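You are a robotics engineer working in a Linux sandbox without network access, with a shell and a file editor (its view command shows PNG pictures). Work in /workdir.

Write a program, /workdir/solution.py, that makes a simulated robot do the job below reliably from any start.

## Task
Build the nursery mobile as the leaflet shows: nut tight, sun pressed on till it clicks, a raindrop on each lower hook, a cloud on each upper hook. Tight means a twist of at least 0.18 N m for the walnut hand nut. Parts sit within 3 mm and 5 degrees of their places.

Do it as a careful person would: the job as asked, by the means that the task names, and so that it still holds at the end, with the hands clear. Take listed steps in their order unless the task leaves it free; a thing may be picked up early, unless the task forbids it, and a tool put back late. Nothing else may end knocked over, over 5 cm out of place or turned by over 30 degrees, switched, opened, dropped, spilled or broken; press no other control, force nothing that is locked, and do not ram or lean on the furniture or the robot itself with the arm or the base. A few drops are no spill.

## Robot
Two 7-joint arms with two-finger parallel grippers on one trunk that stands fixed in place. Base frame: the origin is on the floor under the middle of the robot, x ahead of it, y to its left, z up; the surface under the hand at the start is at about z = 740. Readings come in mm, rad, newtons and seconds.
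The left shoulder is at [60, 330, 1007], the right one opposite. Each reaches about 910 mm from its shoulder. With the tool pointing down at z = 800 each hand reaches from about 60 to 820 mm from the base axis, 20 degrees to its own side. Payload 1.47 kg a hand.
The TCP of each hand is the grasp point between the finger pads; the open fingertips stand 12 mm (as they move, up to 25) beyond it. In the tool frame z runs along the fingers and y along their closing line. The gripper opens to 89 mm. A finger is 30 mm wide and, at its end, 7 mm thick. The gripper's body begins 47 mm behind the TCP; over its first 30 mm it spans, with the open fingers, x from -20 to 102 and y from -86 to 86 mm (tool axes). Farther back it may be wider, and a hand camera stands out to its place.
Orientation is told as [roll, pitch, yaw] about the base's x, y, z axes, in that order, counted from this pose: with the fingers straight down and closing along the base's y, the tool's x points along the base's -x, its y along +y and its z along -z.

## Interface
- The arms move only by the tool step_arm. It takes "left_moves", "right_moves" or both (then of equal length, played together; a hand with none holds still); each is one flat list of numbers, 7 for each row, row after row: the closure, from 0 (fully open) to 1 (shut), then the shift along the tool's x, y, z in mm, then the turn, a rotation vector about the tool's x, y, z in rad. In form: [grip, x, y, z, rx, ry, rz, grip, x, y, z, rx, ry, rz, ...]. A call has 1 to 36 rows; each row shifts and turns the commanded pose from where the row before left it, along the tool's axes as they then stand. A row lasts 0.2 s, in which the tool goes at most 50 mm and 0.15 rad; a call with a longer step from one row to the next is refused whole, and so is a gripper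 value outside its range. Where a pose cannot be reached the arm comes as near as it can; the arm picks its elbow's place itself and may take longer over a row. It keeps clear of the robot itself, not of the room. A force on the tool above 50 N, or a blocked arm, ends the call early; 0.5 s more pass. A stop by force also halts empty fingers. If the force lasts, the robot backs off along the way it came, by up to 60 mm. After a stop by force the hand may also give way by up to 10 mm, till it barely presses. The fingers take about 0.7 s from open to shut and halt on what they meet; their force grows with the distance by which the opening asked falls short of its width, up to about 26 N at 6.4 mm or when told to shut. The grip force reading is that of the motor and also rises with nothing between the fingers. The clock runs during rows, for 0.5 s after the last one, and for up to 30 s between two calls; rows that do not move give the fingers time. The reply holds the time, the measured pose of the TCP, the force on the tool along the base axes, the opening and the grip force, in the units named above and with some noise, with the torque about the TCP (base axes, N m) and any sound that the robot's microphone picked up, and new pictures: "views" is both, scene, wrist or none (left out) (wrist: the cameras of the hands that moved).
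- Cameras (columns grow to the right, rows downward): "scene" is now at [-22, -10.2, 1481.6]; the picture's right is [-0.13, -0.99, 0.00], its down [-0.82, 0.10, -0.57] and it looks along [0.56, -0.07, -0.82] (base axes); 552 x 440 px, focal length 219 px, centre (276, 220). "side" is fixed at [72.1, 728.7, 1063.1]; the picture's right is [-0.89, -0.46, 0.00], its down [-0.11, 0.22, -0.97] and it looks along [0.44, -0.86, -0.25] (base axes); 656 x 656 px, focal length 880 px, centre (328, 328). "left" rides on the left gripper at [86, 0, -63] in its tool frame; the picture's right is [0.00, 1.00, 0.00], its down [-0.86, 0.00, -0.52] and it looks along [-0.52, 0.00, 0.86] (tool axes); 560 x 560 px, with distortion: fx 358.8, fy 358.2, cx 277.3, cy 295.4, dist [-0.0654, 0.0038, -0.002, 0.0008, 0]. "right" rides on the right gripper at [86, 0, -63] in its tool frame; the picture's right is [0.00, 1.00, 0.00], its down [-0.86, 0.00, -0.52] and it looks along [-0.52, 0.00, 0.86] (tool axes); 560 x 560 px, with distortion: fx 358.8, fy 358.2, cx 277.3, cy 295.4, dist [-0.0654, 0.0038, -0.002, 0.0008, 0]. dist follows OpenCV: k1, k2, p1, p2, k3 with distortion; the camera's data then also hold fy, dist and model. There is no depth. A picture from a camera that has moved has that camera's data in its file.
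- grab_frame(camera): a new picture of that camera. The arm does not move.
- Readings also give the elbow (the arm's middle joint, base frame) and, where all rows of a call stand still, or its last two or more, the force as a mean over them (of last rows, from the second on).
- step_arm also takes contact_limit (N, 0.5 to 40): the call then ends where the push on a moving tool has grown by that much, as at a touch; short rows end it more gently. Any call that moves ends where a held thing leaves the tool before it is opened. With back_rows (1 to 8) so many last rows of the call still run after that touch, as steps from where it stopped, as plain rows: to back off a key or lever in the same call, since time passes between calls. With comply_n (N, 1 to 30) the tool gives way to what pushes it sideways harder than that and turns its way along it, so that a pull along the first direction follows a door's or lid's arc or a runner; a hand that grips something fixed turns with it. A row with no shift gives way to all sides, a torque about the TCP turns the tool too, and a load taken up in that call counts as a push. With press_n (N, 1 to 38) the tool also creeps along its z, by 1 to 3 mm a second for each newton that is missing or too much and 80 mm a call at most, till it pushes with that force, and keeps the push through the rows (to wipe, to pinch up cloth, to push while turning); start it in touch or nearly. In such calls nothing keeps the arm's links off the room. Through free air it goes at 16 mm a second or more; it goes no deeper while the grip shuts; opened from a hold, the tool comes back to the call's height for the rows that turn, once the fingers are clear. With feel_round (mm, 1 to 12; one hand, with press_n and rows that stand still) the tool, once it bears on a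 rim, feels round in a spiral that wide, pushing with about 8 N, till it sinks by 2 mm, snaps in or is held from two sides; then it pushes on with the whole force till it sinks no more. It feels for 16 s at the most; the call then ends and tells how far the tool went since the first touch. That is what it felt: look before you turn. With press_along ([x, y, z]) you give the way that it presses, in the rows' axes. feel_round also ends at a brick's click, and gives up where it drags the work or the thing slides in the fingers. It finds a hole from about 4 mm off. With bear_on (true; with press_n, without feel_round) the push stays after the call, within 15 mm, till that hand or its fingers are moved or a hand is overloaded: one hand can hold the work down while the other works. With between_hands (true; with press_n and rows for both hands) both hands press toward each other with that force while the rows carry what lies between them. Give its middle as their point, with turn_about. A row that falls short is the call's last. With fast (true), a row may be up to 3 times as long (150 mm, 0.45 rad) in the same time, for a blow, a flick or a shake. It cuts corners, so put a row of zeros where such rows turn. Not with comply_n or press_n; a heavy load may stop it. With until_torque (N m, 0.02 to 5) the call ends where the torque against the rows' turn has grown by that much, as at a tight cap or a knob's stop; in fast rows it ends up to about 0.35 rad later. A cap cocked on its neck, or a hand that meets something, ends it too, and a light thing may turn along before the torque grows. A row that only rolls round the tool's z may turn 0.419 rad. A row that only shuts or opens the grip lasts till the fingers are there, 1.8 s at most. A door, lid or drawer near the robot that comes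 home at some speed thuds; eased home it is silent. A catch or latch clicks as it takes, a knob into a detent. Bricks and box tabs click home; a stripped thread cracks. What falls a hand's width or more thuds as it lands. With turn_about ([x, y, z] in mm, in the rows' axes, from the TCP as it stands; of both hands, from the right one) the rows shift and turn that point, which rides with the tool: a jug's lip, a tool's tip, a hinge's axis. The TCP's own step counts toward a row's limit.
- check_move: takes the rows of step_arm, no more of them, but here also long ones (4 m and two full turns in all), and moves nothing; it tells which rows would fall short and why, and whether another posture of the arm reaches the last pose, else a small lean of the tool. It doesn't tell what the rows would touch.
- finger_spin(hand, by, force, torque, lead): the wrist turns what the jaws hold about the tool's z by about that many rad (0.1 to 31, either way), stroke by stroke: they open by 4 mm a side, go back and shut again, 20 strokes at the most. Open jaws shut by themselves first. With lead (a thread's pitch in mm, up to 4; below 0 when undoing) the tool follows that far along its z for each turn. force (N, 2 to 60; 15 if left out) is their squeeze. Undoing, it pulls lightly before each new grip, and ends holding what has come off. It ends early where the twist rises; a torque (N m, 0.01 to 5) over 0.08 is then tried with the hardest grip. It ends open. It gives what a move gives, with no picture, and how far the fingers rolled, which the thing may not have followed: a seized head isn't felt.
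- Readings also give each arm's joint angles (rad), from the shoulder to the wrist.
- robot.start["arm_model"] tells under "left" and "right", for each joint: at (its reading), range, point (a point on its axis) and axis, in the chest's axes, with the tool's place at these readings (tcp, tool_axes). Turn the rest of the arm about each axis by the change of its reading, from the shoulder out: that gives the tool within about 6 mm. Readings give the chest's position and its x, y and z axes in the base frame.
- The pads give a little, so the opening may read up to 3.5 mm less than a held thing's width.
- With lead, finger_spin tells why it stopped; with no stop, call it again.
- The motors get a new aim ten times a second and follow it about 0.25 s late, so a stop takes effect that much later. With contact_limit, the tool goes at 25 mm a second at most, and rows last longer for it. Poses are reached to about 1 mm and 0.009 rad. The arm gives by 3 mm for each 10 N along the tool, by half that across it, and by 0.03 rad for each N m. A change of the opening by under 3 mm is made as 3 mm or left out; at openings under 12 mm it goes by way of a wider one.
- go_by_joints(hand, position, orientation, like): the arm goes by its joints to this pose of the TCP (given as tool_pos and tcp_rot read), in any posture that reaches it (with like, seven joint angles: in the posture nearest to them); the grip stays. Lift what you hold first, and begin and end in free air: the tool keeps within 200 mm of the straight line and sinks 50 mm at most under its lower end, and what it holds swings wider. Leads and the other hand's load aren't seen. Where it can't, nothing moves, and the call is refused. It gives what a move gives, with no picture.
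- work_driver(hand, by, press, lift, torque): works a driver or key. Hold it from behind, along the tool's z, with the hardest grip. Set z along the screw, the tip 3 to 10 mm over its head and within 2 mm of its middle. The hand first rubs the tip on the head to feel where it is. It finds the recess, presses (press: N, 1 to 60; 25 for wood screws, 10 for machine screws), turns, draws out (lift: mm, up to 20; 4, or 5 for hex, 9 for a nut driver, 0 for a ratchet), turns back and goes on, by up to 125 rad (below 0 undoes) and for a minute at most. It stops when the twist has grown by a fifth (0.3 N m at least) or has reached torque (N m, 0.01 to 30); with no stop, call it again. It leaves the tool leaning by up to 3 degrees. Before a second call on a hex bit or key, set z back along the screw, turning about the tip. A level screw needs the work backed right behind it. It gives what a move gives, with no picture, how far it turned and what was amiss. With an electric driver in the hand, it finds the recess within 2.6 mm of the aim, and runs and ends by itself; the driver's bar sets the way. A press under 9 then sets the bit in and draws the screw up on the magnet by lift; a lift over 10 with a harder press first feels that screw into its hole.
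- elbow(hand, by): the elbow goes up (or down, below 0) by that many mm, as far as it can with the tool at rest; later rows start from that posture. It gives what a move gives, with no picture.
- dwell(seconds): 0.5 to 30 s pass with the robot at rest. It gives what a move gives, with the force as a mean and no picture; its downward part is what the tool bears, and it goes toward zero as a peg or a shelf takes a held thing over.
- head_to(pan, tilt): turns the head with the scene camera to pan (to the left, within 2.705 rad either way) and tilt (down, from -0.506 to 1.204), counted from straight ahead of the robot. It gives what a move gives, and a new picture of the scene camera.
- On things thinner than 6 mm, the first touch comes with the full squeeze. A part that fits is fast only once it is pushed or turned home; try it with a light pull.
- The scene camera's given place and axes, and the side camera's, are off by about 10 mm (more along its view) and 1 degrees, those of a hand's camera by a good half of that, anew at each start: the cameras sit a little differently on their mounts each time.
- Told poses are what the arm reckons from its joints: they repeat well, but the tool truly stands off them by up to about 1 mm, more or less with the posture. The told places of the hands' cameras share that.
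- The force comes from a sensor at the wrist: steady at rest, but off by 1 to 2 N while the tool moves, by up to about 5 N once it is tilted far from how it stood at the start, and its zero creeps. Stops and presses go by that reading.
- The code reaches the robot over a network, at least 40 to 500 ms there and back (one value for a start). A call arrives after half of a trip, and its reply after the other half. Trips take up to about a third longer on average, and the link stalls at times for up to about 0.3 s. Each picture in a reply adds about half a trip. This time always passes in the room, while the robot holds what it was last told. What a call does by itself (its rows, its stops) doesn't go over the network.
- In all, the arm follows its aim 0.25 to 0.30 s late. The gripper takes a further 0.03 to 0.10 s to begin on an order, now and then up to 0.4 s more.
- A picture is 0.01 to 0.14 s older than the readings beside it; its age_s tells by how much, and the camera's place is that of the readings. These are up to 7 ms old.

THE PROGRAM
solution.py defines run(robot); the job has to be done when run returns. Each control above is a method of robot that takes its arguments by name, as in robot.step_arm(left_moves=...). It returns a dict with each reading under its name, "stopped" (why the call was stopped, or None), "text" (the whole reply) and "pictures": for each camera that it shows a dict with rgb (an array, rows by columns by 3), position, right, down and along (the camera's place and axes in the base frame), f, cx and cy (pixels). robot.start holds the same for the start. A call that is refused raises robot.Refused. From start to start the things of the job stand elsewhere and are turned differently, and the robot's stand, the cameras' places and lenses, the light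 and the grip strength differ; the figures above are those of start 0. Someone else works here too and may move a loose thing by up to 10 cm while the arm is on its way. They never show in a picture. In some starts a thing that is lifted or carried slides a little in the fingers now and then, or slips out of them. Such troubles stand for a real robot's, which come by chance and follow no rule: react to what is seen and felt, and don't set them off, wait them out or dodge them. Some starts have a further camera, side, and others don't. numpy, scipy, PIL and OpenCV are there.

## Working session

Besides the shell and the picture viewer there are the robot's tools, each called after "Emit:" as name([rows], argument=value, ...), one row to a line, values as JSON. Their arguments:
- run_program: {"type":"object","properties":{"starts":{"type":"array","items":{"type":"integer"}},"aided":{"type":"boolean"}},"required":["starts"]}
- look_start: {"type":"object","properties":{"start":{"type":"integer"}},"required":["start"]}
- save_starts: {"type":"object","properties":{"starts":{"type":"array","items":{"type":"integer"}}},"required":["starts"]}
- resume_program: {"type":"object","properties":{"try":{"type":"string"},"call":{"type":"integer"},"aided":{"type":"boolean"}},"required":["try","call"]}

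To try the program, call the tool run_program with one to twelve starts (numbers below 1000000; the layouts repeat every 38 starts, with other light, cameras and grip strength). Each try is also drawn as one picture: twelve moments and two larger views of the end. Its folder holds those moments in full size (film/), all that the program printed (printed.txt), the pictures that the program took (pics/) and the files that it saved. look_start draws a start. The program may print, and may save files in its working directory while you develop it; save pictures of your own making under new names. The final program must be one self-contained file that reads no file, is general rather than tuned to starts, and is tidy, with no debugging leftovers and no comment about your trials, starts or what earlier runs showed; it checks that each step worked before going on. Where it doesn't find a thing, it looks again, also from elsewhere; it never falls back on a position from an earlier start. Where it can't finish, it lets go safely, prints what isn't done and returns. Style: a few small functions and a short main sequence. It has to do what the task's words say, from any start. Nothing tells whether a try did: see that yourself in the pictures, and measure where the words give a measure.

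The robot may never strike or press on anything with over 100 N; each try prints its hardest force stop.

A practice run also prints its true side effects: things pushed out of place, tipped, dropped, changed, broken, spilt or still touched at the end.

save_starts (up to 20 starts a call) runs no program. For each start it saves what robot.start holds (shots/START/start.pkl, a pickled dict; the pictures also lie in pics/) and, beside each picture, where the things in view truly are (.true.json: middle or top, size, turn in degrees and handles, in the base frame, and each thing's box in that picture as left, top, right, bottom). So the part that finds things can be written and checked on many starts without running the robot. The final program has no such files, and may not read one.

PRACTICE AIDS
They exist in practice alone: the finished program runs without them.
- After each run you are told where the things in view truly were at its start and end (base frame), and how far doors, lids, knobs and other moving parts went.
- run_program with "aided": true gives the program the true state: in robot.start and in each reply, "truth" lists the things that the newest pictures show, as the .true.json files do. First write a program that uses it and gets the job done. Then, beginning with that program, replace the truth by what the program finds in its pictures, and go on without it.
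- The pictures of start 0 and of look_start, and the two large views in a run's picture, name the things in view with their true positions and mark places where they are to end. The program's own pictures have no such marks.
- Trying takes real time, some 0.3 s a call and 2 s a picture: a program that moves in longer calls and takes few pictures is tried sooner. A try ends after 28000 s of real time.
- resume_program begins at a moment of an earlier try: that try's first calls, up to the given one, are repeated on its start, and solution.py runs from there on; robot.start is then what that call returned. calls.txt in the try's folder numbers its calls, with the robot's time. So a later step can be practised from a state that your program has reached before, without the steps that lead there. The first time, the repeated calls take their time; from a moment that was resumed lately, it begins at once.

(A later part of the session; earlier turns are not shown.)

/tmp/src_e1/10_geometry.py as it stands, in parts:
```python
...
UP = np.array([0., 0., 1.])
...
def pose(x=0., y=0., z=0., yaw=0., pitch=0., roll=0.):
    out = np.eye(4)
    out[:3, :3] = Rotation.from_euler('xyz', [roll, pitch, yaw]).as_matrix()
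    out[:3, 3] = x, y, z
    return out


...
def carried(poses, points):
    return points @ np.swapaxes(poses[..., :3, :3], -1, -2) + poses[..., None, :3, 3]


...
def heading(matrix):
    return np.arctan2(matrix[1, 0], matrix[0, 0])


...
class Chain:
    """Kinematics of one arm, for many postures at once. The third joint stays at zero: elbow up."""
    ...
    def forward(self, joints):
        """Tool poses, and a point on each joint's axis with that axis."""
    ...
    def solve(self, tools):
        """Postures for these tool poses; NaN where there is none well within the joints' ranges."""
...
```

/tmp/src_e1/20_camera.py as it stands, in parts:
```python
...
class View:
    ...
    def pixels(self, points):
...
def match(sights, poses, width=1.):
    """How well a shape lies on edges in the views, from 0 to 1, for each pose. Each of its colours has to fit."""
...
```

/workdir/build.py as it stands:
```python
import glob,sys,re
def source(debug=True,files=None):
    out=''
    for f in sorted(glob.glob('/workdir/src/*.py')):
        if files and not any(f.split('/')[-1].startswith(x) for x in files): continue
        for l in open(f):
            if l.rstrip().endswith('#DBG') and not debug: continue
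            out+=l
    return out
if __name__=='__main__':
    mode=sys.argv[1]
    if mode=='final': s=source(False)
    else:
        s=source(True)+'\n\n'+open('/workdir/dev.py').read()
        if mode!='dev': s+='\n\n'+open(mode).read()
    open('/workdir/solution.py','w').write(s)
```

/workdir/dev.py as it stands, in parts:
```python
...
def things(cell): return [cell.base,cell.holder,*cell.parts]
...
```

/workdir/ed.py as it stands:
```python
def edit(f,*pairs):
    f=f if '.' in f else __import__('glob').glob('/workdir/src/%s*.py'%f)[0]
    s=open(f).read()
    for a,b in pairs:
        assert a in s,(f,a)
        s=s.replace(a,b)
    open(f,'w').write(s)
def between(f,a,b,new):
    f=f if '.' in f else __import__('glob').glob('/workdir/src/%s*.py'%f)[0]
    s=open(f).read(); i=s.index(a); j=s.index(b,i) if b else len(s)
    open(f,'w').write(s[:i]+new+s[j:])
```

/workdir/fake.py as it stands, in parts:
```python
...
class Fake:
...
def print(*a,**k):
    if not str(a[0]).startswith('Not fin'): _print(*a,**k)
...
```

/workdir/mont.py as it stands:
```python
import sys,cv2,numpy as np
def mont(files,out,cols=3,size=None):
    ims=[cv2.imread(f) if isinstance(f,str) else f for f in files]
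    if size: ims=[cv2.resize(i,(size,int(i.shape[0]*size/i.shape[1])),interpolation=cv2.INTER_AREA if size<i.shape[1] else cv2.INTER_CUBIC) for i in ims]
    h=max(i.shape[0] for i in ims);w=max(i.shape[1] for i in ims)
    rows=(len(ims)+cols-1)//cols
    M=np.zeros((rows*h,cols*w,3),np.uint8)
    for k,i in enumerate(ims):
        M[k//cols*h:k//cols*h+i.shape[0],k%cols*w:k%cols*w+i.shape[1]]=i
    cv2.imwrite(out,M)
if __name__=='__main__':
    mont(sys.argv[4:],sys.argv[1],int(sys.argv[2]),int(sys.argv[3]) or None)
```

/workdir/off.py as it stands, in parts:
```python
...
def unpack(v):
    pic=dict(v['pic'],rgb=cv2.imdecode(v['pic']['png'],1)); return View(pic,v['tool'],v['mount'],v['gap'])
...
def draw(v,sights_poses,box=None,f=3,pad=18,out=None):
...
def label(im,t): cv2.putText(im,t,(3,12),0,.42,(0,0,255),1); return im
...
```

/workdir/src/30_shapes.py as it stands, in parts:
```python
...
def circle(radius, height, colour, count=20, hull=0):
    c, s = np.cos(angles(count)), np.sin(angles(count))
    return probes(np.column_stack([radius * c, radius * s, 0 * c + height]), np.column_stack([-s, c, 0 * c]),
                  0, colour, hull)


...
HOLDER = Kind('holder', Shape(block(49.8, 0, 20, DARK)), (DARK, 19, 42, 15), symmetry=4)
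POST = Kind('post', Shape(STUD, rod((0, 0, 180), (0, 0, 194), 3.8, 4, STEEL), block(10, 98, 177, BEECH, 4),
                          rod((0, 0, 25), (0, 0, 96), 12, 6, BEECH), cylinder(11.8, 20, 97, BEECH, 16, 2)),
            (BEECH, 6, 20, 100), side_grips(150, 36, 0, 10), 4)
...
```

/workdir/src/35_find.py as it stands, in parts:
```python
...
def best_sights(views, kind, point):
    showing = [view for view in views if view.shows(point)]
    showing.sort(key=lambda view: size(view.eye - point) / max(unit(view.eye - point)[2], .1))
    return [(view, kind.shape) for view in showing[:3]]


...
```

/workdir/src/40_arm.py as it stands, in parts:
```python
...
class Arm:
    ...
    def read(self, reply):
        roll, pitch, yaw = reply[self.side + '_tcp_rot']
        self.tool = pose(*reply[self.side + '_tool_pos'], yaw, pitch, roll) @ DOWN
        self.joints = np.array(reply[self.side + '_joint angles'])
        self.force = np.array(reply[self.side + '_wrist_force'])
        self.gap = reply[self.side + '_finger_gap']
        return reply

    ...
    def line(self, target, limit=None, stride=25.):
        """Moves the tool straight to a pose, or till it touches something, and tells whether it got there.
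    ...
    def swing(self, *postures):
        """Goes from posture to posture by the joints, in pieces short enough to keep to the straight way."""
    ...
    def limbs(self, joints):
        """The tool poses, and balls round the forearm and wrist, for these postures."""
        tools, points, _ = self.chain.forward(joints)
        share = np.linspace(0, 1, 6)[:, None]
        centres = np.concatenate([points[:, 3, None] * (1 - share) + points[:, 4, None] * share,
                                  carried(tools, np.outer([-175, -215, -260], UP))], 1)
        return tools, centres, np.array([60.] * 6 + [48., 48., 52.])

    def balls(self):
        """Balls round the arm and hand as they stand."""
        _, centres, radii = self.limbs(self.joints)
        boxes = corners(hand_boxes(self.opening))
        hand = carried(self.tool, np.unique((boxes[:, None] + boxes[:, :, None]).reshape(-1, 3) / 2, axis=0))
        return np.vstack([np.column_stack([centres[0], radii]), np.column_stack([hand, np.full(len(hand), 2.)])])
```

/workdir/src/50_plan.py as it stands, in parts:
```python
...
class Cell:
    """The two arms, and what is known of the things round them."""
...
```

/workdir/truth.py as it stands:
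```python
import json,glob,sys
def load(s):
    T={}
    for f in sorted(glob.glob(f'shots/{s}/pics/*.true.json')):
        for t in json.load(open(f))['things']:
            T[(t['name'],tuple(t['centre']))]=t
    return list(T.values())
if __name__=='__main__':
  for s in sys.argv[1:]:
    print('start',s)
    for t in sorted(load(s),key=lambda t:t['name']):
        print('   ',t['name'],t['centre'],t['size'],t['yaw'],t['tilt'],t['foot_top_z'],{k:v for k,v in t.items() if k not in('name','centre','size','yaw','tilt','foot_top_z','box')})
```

View /workdir/runs/033_start28/film.png

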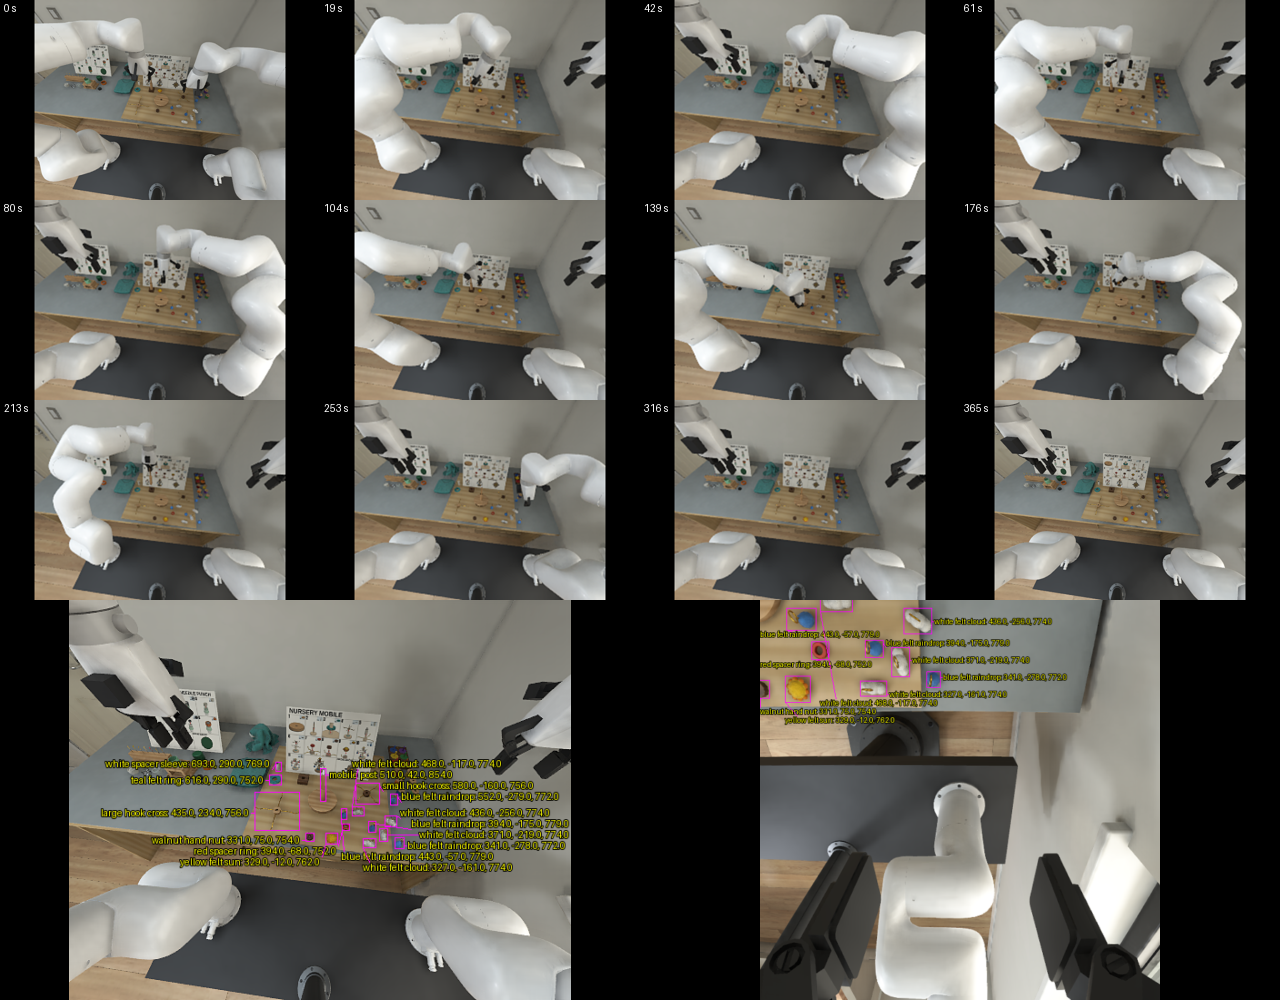

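```bash
cd /workdir && cat fake.py; python - <<'E'
import pickle,numpy as np
np.set_printoptions(precision=1,suppress=True,linewidth=200)
S0=pickle.load(open('/workdir/shots/0/start.pkl','rb'))
for k,v in S0['arm_model']['right'].items(): print(k,np.array(v).tolist() if not isinstance(v,str) else v)
E
```

```text
import build,sys,pickle,time,os,traceback
exec(build.source()+open('dev.py').read())
from truth import load
S0=pickle.load(open('shots/0/start.pkl','rb'))
VERB=os.environ.get('V')
OUT=[]
def note(*a):
    OUT.append(' '.join(fmt(x) for x in a))
    if VERB: print(OUT[-1])
def record(*a,**k): pass
class Fake:
    Refused=KeyError
    def __init__(s):
        s.start=S0; s.ch={a:Chain(S0['arm_model'][a],np.array(S0['chest position'])) for a in('left','right')}
        s.q={a:np.array(S0[a+'_joint angles']) for a in s.ch}; s.T={a:s.ch[a].forward(s.q[a])[0][0] for a in s.ch}; s.g={a:89 for a in s.ch}; s.n=0
    def reply(s,stopped=None):
        r=dict(stopped=stopped,text='rose to the torque',heard='snap' if s.press else None,time=0); s.n+=1; s.press=False
        for a in s.ch:
            r[a+'_tool_pos']=s.T[a][:3,3]; r[a+'_tcp_rot']=Rotation.from_matrix((s.T[a]@DOWN)[:3,:3]).as_euler('xyz'); r[a+'_joint angles']=s.q[a]; r[a+'_wrist_force']=[0,0,0]
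            r[a+'_finger_gap']=s.g[a]
        return r
    press=False
    def go_by_joints(s,hand,position,orientation,like):
        s.q[hand]=np.array(like); s.T[hand]=s.ch[hand].forward(s.q[hand])[0][0]; return s.reply()
    def finger_spin(s,hand,**k): return {**s.reply(),"fingers rolled":38}
    def step_arm(s,**k):
        a='left' if 'left_moves' in k else 'right'; rows=np.reshape(k[a+'_moves'],(-1,7)); s.press='press_n' in k
        for r in rows: s.T[a]=s.T[a]@nudged(np.eye(4),r[1:])[0]
        s.g[a]=89*(1-rows[-1,0])
        if s.g[a]==0 and s.width: s.g[a]=s.width
        q=s.ch[a].solve(s.T[a])[0]
        if np.isnan(q).any(): note('UNREACHABLE',a,s.T[a][:3,3])
        else: s.q[a]=q
        return s.reply('as much as was asked' if k.get('contact_limit')==3. and s.g[a]<1 else None)
    width=0
def setup(cell,s):
    T=load(s)
    b=np.array([t for t in T if t['name']=='mobile post'][0]['centre'][:2])-[118,107]
    cell.frame=cell.base.pose=pose(*b,747,-.024); cell.holder.pose=pose(*(b+[118,107]),747,-.024)
    for t in T:
        k=NAMES[t['name']]; p=next(p for p in cell.parts if p.kind is k and p.pose is None)
        p.pose=pose(*t['centre'][:2],t['foot_top_z'][0],np.radians(t['yaw']))
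        if k is SMALL_CROSS: p.pose[2,3]=747
        if t['tilt']>45:
            p.pose=pose(*t['centre'],np.radians((t['yaw']+90)%180-90))@pose(roll=np.radians(t['tilt']))@pose(z=-HALF[k])
        elif t['tilt']>3: p.pose[2,3]=747
    for a in cell.arms: a.swing(a.chain.solve(a.rest)[0])
def find_base(cell): setup(cell,START)
def survey(cell):
    left, right = cell.arms; P=[p.pose for p in cell.parts]
    for p in cell.parts: p.pose=None
    for arm,x,y in [(right, 50, -120), (right, 50, -320), (right, -120, -320), (right, -120, -120),(left, -120, 60), (left, -100, 230), (left, 80, 230), (left, 50, 40)]:
        cell.look_at((cell.frame @ pose(x , y ))[:3, 3], 330, arm)
    for p,w in zip(cell.parts,P): p.pose=w
def check_hold(*a): pass
def learn_hold(*a): pass
def track(*a): pass
def ease_over(cell,arm,rim):
    arm.glide(rim); cell.look_at((arm.tool@arm.hold)[:3,3]+40*UP,220,cell.other(arm)); o=cell.other(arm); e=unit((o.tool@o.mount)[:3,3]-(arm.tool@arm.hold)[:3,3]); note("across",arm.side,"zen %.0f az %.0f"%(np.degrees(np.arccos(e[2])),np.degrees(np.arccos(unit(e[:2])@unit(arm.tool[:2,2]))))); cell.park(o); return np.eye(4)
def confirm(*a): pass
def refit(part,views): return part.pose,1.
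Arm.look=lambda s:None
def begin(cell,step,arguments): note('===',step.__name__,*[getattr(a,'name',a) for a in arguments])
def watched(r): return r
_print=print
def print(*a,**k):
    if not str(a[0]).startswith('Not fin'): _print(*a,**k)
import warnings; warnings.simplefilter('ignore')
_pick=pick
def pick(cell,plan):
    R.width=plan.grip.width; _pick(cell,plan); R.width=0
def attempt(cell,step,*a):
    begin(cell,step,a)
    try: step(cell,*a)
    except Trouble as e:
        note('TROUBLE',step.__name__,*[getattr(x,'name',x) for x in a],e)
        if os.environ.get('P'):
            for p in list(PLANS)[-2:]: print('PLAN',p[0],p[1].round(),round(p[2]),p[3],p[4].round().tolist(),p[5].round())
        if step is not hang: raise
        for arm in cell.arms: arm.load=None; arm.trail=[]; arm.swing(arm.chain.solve(arm.rest)[0])
for START in (range(int(sys.argv[1]),int(sys.argv[2])) if len(sys.argv)>2 else [int(sys.argv[1])]):
    OUT.clear(); R=Fake(); t0=time.time()
    try: run(R)
    except Exception: traceback.print_exc()
    W=[float(o.split('worth ')[1].split()[0]) for o in OUT if o.startswith('pick')]
    print(START,'calls',R.n,'picks',len(W),'low',sorted(W)[:4],'%.0fs'%(time.time()-t0),[o[:90] for o in OUT if 'TROUBLE' in o or 'UNREACH' in o or (os.environ.get('G') and o.startswith(os.environ['G']))],flush=True)
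at [-1.31703, -0.57404, 0.91368, 2.04273, 0.44611, 1.4837, 2.60997]
range [[-3.05433, 3.05433], [-2.02458, 2.05949], [-3.05433, 3.05433], [-0.05236, 3.15905], [-3.05433, 3.05433], [-1.65806, 3.10669], [-3.05433, 3.05433]]
point [[60.0, -330.0, 0.0], [60.0, -330.0, 0.0], [20.0, -176.0, 246.0], [67.0, -191.6, 263.4], [383.5, -338.5, 303.5], [383.5, -338.5, 303.5], [449.1, -377.0, 206.6]]
axis [[0.0, 0.0, 1.0], [0.968, 0.2511, 0.0], [-0.1364, 0.5257, 0.8397], [0.4243, 0.7969, -0.43], [0.8593, -0.5041, -0.0863], [0.506, 0.8625, -0.0002], [0.0005, -0.0005, -1.0]]
slides [False, False, False, False, False, False, False]
tcp [449.2, -377.1, 56.8]
tool_axes [[-1.0, -0.0012, -0.0005], [-0.0012, 1.0, -0.0005], [0.0005, -0.0005, -1.0]]
```

```bash
cd /workdir && export OMP_NUM_THREADS=1 && cat > t22.py <<'E'
# replays a step offline from a saved state, printing the postures of each swing
import sys,os
src=open('fake.py').read().split('for START in')[0]
exec(src)
run_,idx=sys.argv[1],int(sys.argv[2])
old=pickle.load(open('runs/%s/state_%02d.pkl'%(run_,idx),'rb'))
R=Fake(); R.start={**S0,**old['start']}; R.ch={a:Chain(R.start['arm_model'][a],np.array(R.start['chest position'])) for a in('left','right')}
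cell=Cell(R); cell.frame=old['frame']
for p,(w,m) in zip(things(cell),old['parts']): p.pose,p.mounted=w,m
for a,(m,o) in zip(cell.arms,old['arms']): a.mount,a.opening=m,o; a.swing(a.chain.solve(a.rest)[0])
if os.environ.get('PRE'): exec(os.environ['PRE'])
_sw=Arm.swing
def sw(s,*ps):
    for p in ps:
        T,P,_=s.chain.forward(p); print(s.side,'q',p.round(2),'tcp',T[0,:3,3].round(),'z',T[0,:3,2].round(2),'x',T[0,:3,0].round(2),'elbow',P[0,3].round(),'wrist',P[0,4].round(),P[0,6].round())
    _sw(s,*ps)
Arm.swing=sw
VERB=1
exec(sys.argv[3])
E
python t22.py 033_start28 5 "stack(cell,TEAL_RING)" 2>&1 | cut -c1-260 | head -12; echo; python t22.py 033_start25 3 "make_room(cell)" 2>&1 | cut -c1-260| head -12; python - <<'E'
import json,glob
for f in sorted(glob.glob('/workdir/runs/033_start25/pics/*.json'))[25:36]: print(f.split('/')[-1],[round(x) for x in json.load(open(f))['position']])
E
```

```text
pick teal ring right [615.6 289.2 747.1] worth 9.56 grip 0
right q [0.8  0.9  0.   1.32 0.72 0.36 2.16] tcp [595. 239. 836.] z [ 0.24  0.58 -0.78] x [-0.3  -0.72 -0.63] elbow [ 242. -141. 1147.] wrist [ 464.   89. 1002.] [559. 152. 953.]
  seen teal ring 1.00 [615.6 289.2 747.1] [0. 0. 0. 0. 0. 0.] 
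  shut 56.00 [0 0 0] [-0. 0. -0. 0. -0. -0.]
right q [ 0.64 -0.05  0.    2.11  0.53  0.5   2.35] tcp [ 508.   39. 1050.] z [ 0.32  0.54 -0.78] x [-0.4  -0.67 -0.63] elbow [  91. -307. 1302.] wrist [ 361. -103. 1208.] [ 460.  -42. 1167.]
right q [0.42 0.53 0.   1.2  0.64 1.66 1.21] tcp [ 513.   39. 1050.] z [-0.44  0.45 -0.78] x [ 0.54 -0.56 -0.63] elbow [ 236. -251. 1234.] wrist [ 555. -107. 1259.] [ 578.  -29. 1167.]
left q [ 0.41 -0.25  0.    2.37  0.55  0.64  2.13] tcp [ 482.   96. 1002.] z [ 0.26 -0.45 -0.85] x [-0.43  0.74 -0.52] elbow [  40.  339. 1304.] wrist [ 344.  205. 1192.] [ 443.  164. 1130.]
across right zen 46 az 13
left q [ 0.   -0.64  0.    1.81 -0.    1.97  0.  ] tcp [ 290.  330. 1230.] z [ 0. -0. -1.] x [ 1. -0.  0.] elbow [ -72.  330. 1274.] wrist [ 214.  330. 1477.] [ 290.  330. 1380.]
  tap [0. 0.] short -1.50 [0 0 0]

aside sun [580.5 143.7 743.8] 15.64 [280.8 156. 747. ]
pick sun left [580.5 143.7 743.8] worth 12.99 grip 1
left q [ 0.42  0.35  0.    1.96 -0.23  0.79  2.68] tcp [570. 134. 853.] z [ 0.12  0.12 -0.98] x [-0.51  0.86  0.04] elbow [ 196.  270. 1265.] wrist [ 477.  146. 1094.] [ 552.  116. 1001.]
left q [0.33 0.26 0.   2.12 0.06 0.59 1.08] tcp [565. 155. 853.] z [ 0.15 -0.08 -0.98] x [0.69 0.72 0.04] elbow [ 179.  290. 1277.] wrist [ 456.  196. 1084.] [ 543.  167. 1001.]
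  seen sun 1.00 [580.5 143.7 743.8] [0. 0. 0. 0. 0. 0.] 
  shut 39.50 [0 0 0] [ 0. 0. 0. -0. 0. 0.]
left q [ 0.49 -0.54  0.    2.9   0.39  0.77 -1.67] tcp [283. 162. 857.] z [-0.08 -0.25 -0.96] x [-0.3  -0.92  0.27] elbow [ -33.  380. 1285.] wrist [ 229.  241. 1097.] [ 295.  200. 1002.]
  seen sun 1.00 [280.8 156. 747. ] [0. 0. 0. 0. 0. 0.] 
aside raindrop [397.8 -1.4 746.8] 14.90 [278.2 36. 747. ]
pick raindrop left [397.8 -1.4 746.8] worth 14.85 grip 0
left q [ 0.74  0.04  0.    2.17 -0.    0.92 -0.98] tcp [401.  19. 906.] z [ 0.  0. -1.] x [-0.15 -0.99 -0.  ] elbow [ 109.  286. 1297.] wrist [ 345.   70. 1153.] [ 401.   19. 1056.]
  seen raindrop 1.00 [397.8 -1.4 746.8] [0. 0. 0. 0. 0. 0.] 
086_left.json [539, 120, 1074]
089_left.json [598, 192, 989]
091_left.json [598, 192, 989]
093_left.json [674, 414, 986]
096_left.json [715, 413, 984]
098_left.json [634, 413, 968]
102_right.json [558, -21, 1023]
104_right.json [566, -277, 1023]
106_right.json [396, -272, 1023]
109_right.json [387, -17, 1023]
112_left.json [393, 59, 1014]
```

```bash
cd /workdir && export OMP_NUM_THREADS=1 && grep "POSTURE" runs/033_start28/notes.txt | sed -n 3,8p; grep -n "holder\|LOST" runs/033_start25/notes.txt | head -40 | cut -c1-100 | tr '\n' ';' | cut -c1-1500; echo; cat > t23.py <<'E'
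from off import *
ims=[]
for s in map(int,sys.argv[1:]):
    S=pickle.load(open('shots/%d/start.pkl'%s,'rb'))
    for cam in ('scene',):
        p=S['pictures'][cam]; f=3; im=cv2.resize(np.ascontiguousarray(p['rgb'][:220,:,::-1]),None,fx=f,fy=f,interpolation=cv2.INTER_CUBIC)
        def px(X):
            d=X-p['position']; z=d@p['along']; return np.array([p['cx']+p['f']*d@p['right']/z,p['cy']+p['f']*d@p['down']/z])*f, p['f']/z*f
        class R: start=S
        for side in('left','right'):
            a=Arm(R,side); _,c,r=a.limbs(a.joints); _,P,A=a.chain.forward(a.joints)
            for X,rr in zip(c[0],r):
                u,k=px(X); cv2.circle(im,tuple(u.astype(int).tolist()),int(k*rr),(255,0,255),1)
            for i in (3,5):
                u,_=px(P[0,i]); v,_=px(P[0,i]+100*A[0,i]); cv2.line(im,tuple(u.astype(int).tolist()),tuple(v.astype(int).tolist()),(0,0,255),2)
        ims.append(im)
cv2.imwrite('v/a.png',np.vstack(ims))
E
python t23.py 0 3
```

```text
16:68 108s identify holder 0.57 ;17:68 108s identify holder 0.57 ;18:68 108s identify holder 0.15 ;19:68 108s identify holder 0.35 ;20:68 108s identify holder 0.20 ;21:68 108s identify holder 0.17 ;22:68 108s identify holder 0.39 ;23:68 108s identify holder 0.14 ;24:68 108s identify holder 0.21 ;25:68 108s identify holder 0.45 ;26:70 118s inspect holder 0.57 0.30 ;27:72 120s inspect holder 0.57 0.29 ;28:74 123s inspect holder 0.45 0.43 ;29:76 125s inspect holder 0.39 0.49 ;30:78 127s inspect holder 0.35 0.16 ;49:78 127s    post LOST;65:96 162s identify holder 0.49 ;66:96 162s identify holder 0.31 ;67:98 168s inspect holder 0.49 0.21 ;68:98 168s    post LOST;84:116 196s identify holder 0.42 ;85:116 196s identify holder 0.37 ;86:116 196s identify holder 0.26 ;87:116 196s identify holder 0.14 ;88:116 196s identify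 holder 0.17 ;89:116 196s identify holder 0.19 ;90:116 196s identify holder 0.22 ;91:116 196s identify holder 0.18 ;92:118 204s inspect holder 0.42 0.27 ;93:120 207s inspect holder 0.37 0.25 ;94:120 207s    post LOST;137:142 244s identify holder 0.28 ;138:142 244s identify holder 0.19 ;139:142 244s identify holder 0.17 ;140:142 244s identify holder 0.20 ;141:142 244s identify holder 0.17 ;142:142 244s identify holder 0.28 ;143:142 244s identify holder 0.43 ;144:144 257s inspect holder 0.43 0.41 ;157:144 257s    post LOST;
```

View /workdir/v/a.png

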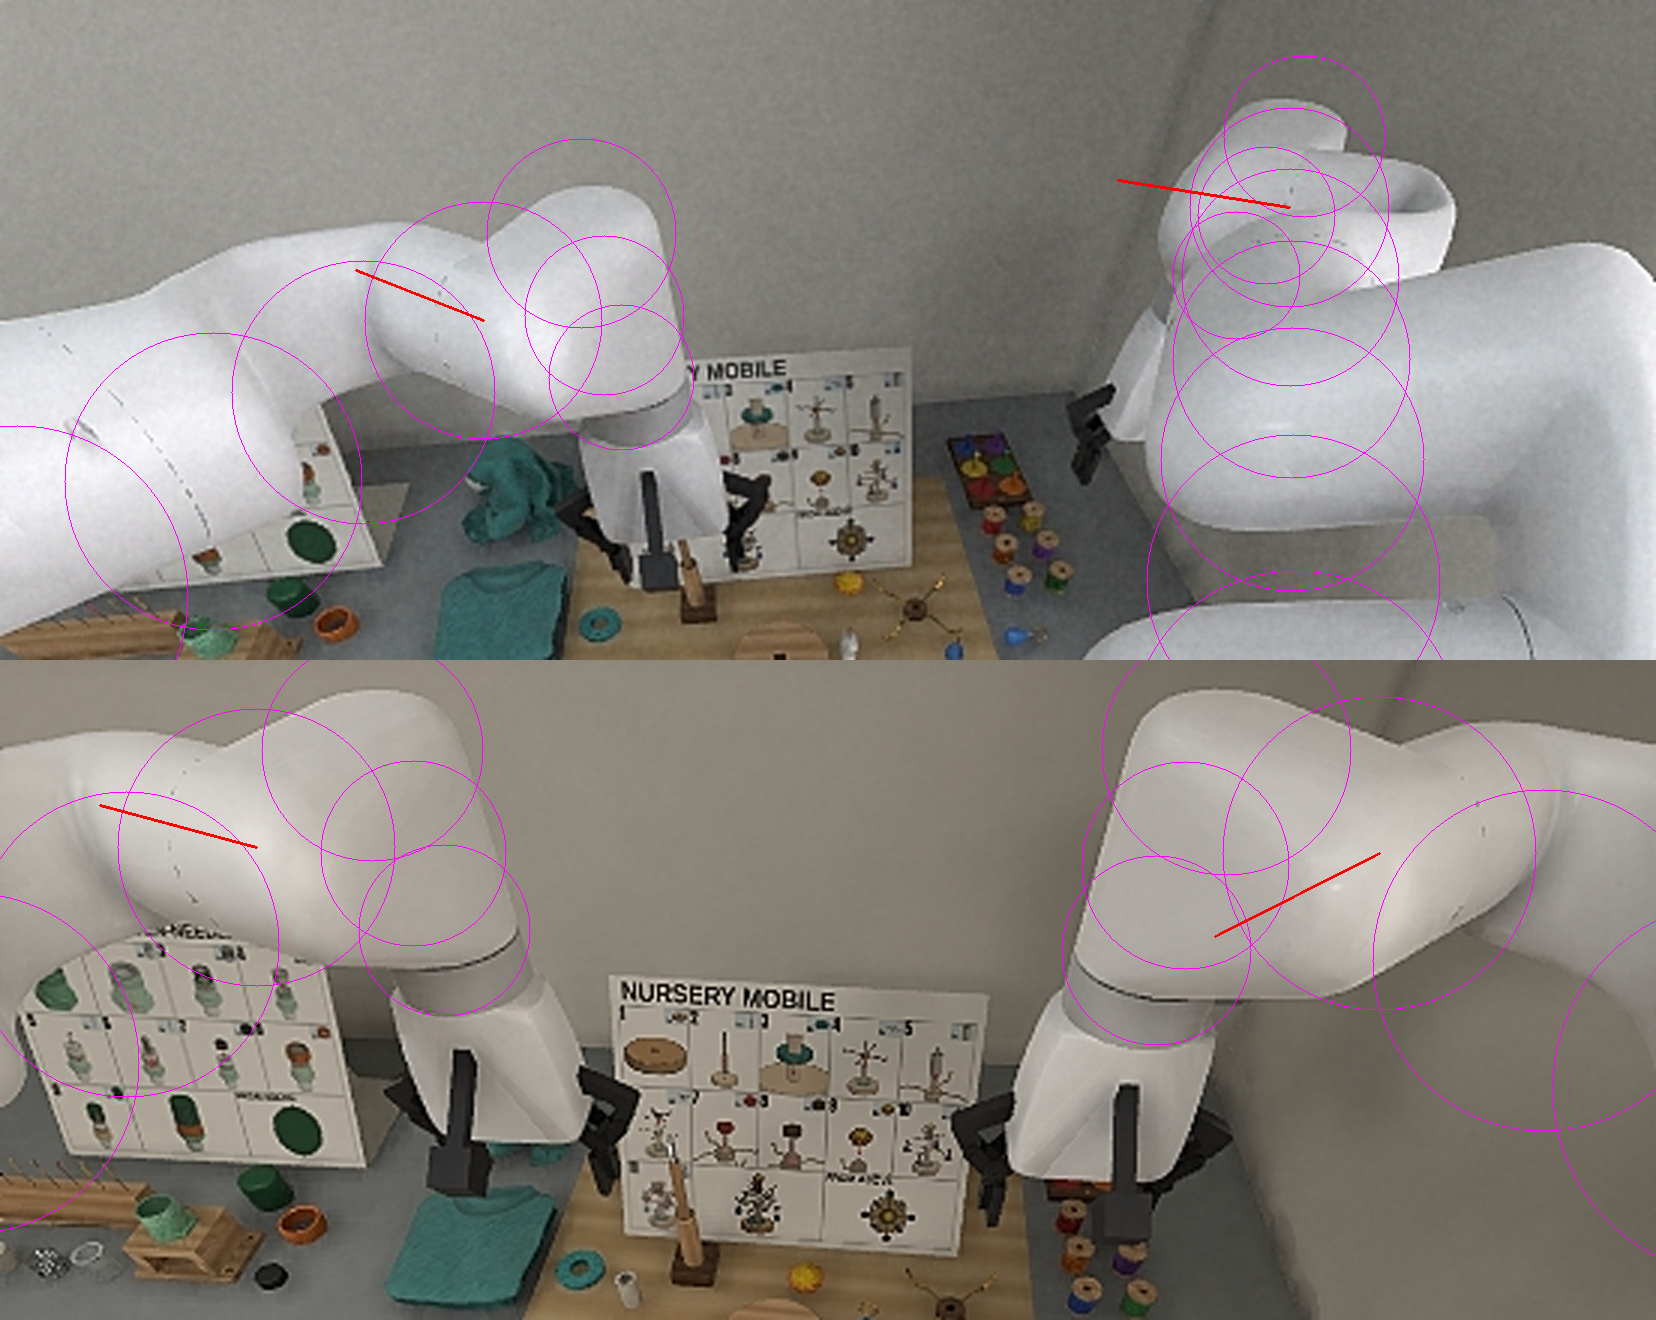

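```bash
cd /workdir && export OMP_NUM_THREADS=1 && cp -r src /tmp/src_033 && python - <<'E'
from ed import *
between('40','        tools, points, _ = self.chain.forward(joints)\n','    def balls(self)','''        tools, points, axes = self.chain.forward(joints)
        back, aside = np.array([(0, 0), (0, 52), (0, -52), (70, 55), (70, -55), (140, 35), (140, -35), (200, 0), (260, 0)]).T
        forearm = points[:, 4, None] - back[:, None] * axes[:, 4, None] + aside[:, None] * axes[:, 5, None]
        centres = np.concatenate([points[:, 3, None], forearm, carried(tools, np.outer([-175, -215, -260], UP))], 1)
        return tools, centres, np.array([60.] + [48.] * 7 + [55., 55., 48., 48., 52.])

''')
E
sed -n '/def limbs/,/def balls/p' src/40_arm.py; python t23.py 0 7
```

```text
    def limbs(self, joints):
        """The tool poses, and balls round the forearm and wrist, for these postures."""
        tools, points, axes = self.chain.forward(joints)
        back, aside = np.array([(0, 0), (0, 52), (0, -52), (70, 55), (70, -55), (140, 35), (140, -35), (200, 0), (260, 0)]).T
        forearm = points[:, 4, None] - back[:, None] * axes[:, 4, None] + aside[:, None] * axes[:, 5, None]
        centres = np.concatenate([points[:, 3, None], forearm, carried(tools, np.outer([-175, -215, -260], UP))], 1)
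        return tools, centres, np.array([60.] + [48.] * 7 + [55., 55., 48., 48., 52.])

    def balls(self):
```

View /workdir/v/a.png

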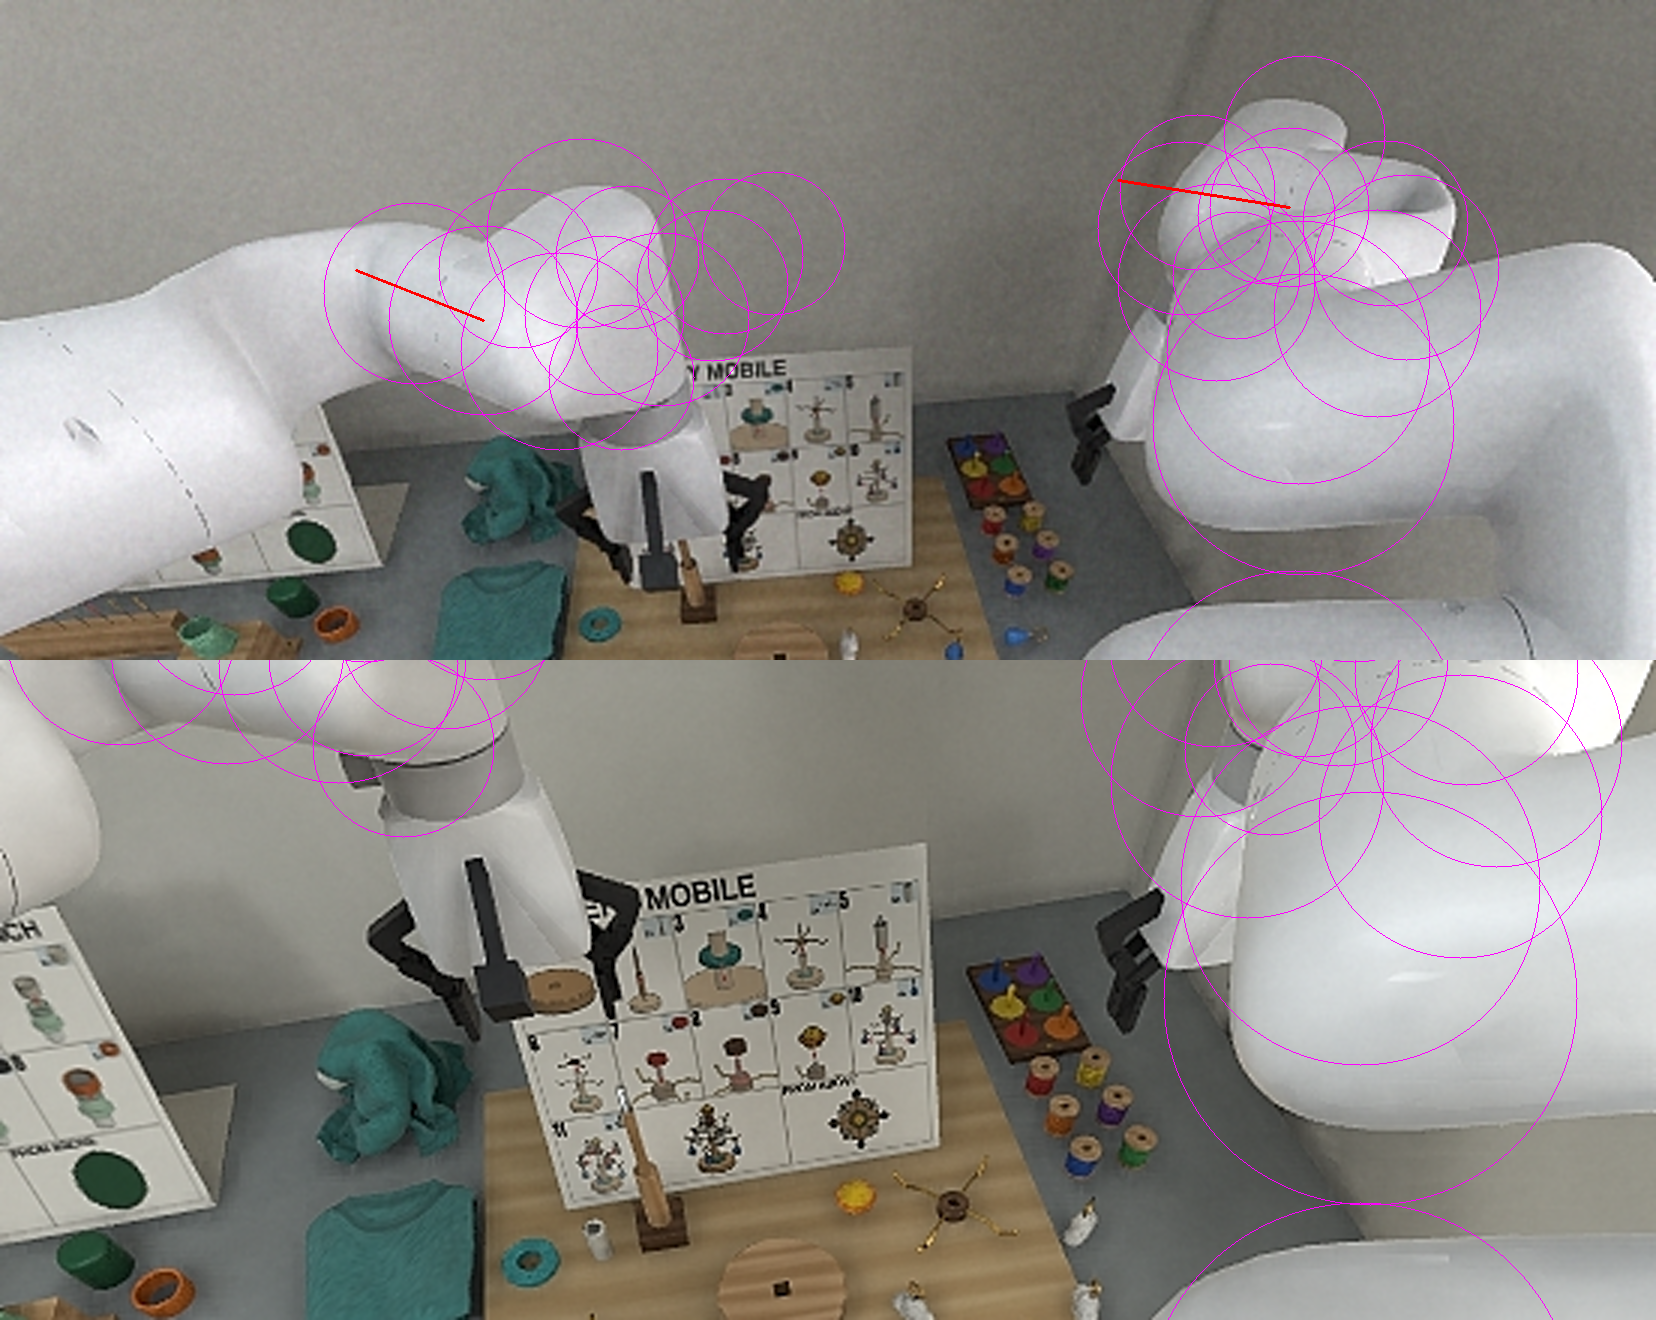

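```bash
cd /workdir && export OMP_NUM_THREADS=1 && python - <<'E'
from ed import *
between('40','        tools, points, axes = self.chain.forward(joints)\n','    def balls(self)','''        tools, points, axes = self.chain.forward(joints)
        offsets = np.array([(0, 0), (0, 55), (60, 62), (120, 52), (150, 10), (210, 0), (275, 0)]) * np.sign(self.rest[1, 3])
        forearm = points[:, 4, None] + offsets @ axes[:, 4:6]
        centres = np.concatenate([points[:, 3, None], forearm, carried(tools, np.outer([-175, -215, -260], UP))], 1)
        return tools, centres, np.array([60., 54., 50., 50., 50., 56., 56., 56., 48., 48., 52.])

''')
E
python t23.py 0 3; python - <<'E'
import pickle,numpy as np
for s in (0,3,7,20):
  S=pickle.load(open('/workdir/shots/%d/start.pkl'%s,'rb'))
  for side in('left','right'):
    m=S['arm_model'][side]; P=np.array(m['point']);A=np.array(m['axis']); print(side,round((P[4]-P[3])@A[4]),end='; ')
E
```

```text
left -343; right 343; left -342; right 342; left -343; right 342; left -343; right 342; 
```

View /workdir/v/a.png

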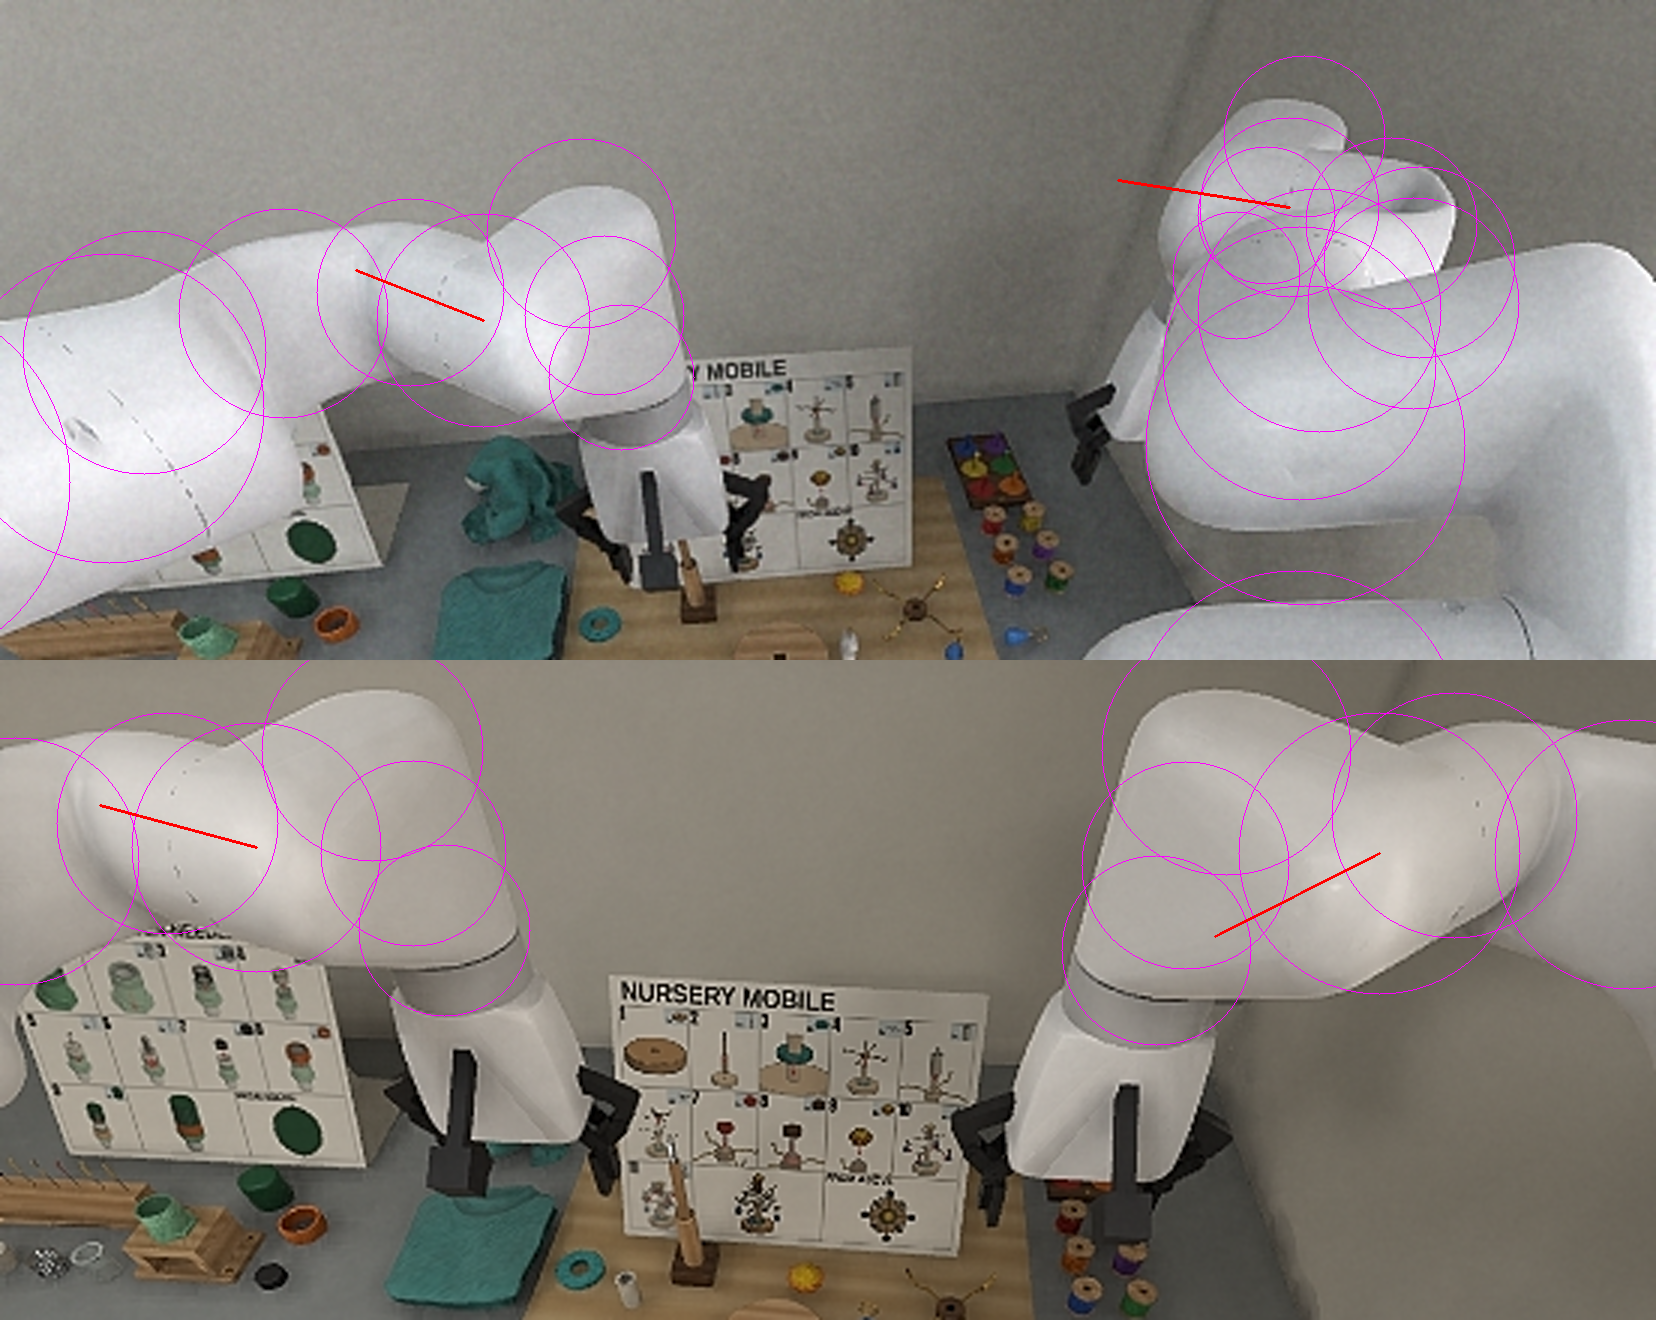

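```bash
cd /workdir && export OMP_NUM_THREADS=1 && python - <<'E'
from ed import *
edit('40',("[(0, 0), (0, 55), (60, 62), (120, 52), (150, 10), (210, 0), (275, 0)]) * np.sign(self.rest[1, 3])","[(0, 0), (0, 55), (60, 62), (70, 0), (120, 52), (150, 10), (210, 0), (275, 0)])"),
 ("points[:, 4, None] + offsets @ axes[:, 4:6]","points[:, 4, None] + np.sign(self.rest[1, 3]) * offsets @ axes[:, 4:6]"),
 ("[60., 54., 50., 50., 50., 56., 56., 56., 48., 48., 52.]","[60., 54., 50., 50., 50., 50., 56., 56., 56., 48., 48., 52.]"))
E
python t22.py 033_start28 5 "
a=cell.arms[1]; q=np.array([0.8,0.9,0.,1.32,0.72,0.36,2.16]); _,c,r=a.limbs(q); B=placed(cell.first(POST).pose,POST.shape.balls); print(((cdist(c[0],B[:,:3])-B[:,3]).min(1)-r).round())
stack(cell,TEAL_RING)" 2>&1 | cut -c1-200 | head -5; grep -n "POSTURE" runs/033_start28/notes.txt | tail -3
```

```text
[314.  21. -18.  35.  69.  96. 129. 189. 252.  52.  40.  42.]
pick teal ring left [615.6 289.2 747.1] worth 9.20 grip 0
left q [ 0.27  0.23  0.    2.27 -1.26  0.57 -1.11] tcp [573. 255. 836.] z [ 0.49  0.39 -0.78] x [-0.61 -0.49 -0.63] elbow [ 175.  298. 1280.] wrist [ 430.  227. 1050.] [500. 196. 953.]
left q [ 0.4   0.44  0.    1.94 -0.86  0.98 -0.99] tcp [595. 239. 836.] z [ 0.24  0.58 -0.78] x [-0.3  -0.72 -0.63] elbow [ 220.  263. 1249.] wrist [ 489.  150. 1055.] [559. 152. 953.]
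  seen teal ring 1.00 [615.6 289.2 747.1] [0. 0. 0. 0. 0. 0.] 
8:67 104s POSTURE [ 0.5 -0.  0.  2.1 0.  0.7 -0.1] [ 0.3 -0.  0.2 2.1 0.  0.7 -0.1]
52:70 124s POSTURE [ 0.7 0.1 0.  2.3 -0.  0.8 1.2] [ 0.4 0.1 0.3 2.3 -0.  0.8 1.2]
```

```bash
cd /workdir && export OMP_NUM_THREADS=1 && grep -h "identify holder\|inspect holder" runs/0{29,31,33}_*/notes.txt | awk '$1<75' | awk '{print $5}' | sort -n | tail -60 | tr '\n' ' '; cat > t24.py <<'E'
from off import *
ims=[]
for f in sys.argv[1:]:
    r=pickle.load(open(f,'rb')); views=[unpack(v) for v in r['views']]
    H=pose(*(r['frame'][:2,3]+[118,107]),747,heading(r['frame']))
    for v,_ in best_sights(views,HOLDER,H[:3,3]+15*UP):
        c=v.pixels(H[:3,3]+40*UP); box=np.r_[np.clip(c-110,0,340),np.clip(c-110,0,340)+220].astype(int)
        ims.append(label(draw(v,[(HOLDER.shape,H),(POST.shape,H@pose(z=2))],box,out=480),'%.2f %.2f'%(match([(v,HOLDER.shape)],H)[0],match([(v,POST.shape)],H@pose(z=2))[0])))
    ims+=[0*ims[0]]*(-len(ims)%3)
cv2.imwrite('v/a.png',np.vstack([np.hstack(ims[i:i+3]) for i in range(0,len(ims),3)]))
E
python t24.py runs/033_start25/rec_068_survey.pkl $(ls runs/033_start28/rec_*survey.pkl | head -1)
```

```text
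0.14 0.15 0.17 0.20 0.21 0.35 0.39 0.45 0.45 0.57 0.57 0.57 0.57 0.59 0.62 0.62 0.63 0.63 0.63 0.64 0.64 0.65 0.65 0.66 0.66 0.66 0.66 0.66 0.66 0.66 0.66 0.67 0.67 0.67 0.67 0.67 0.68 0.68 0.69 0.69 0.69 0.69 0.69 0.69 0.70 0.71 
```

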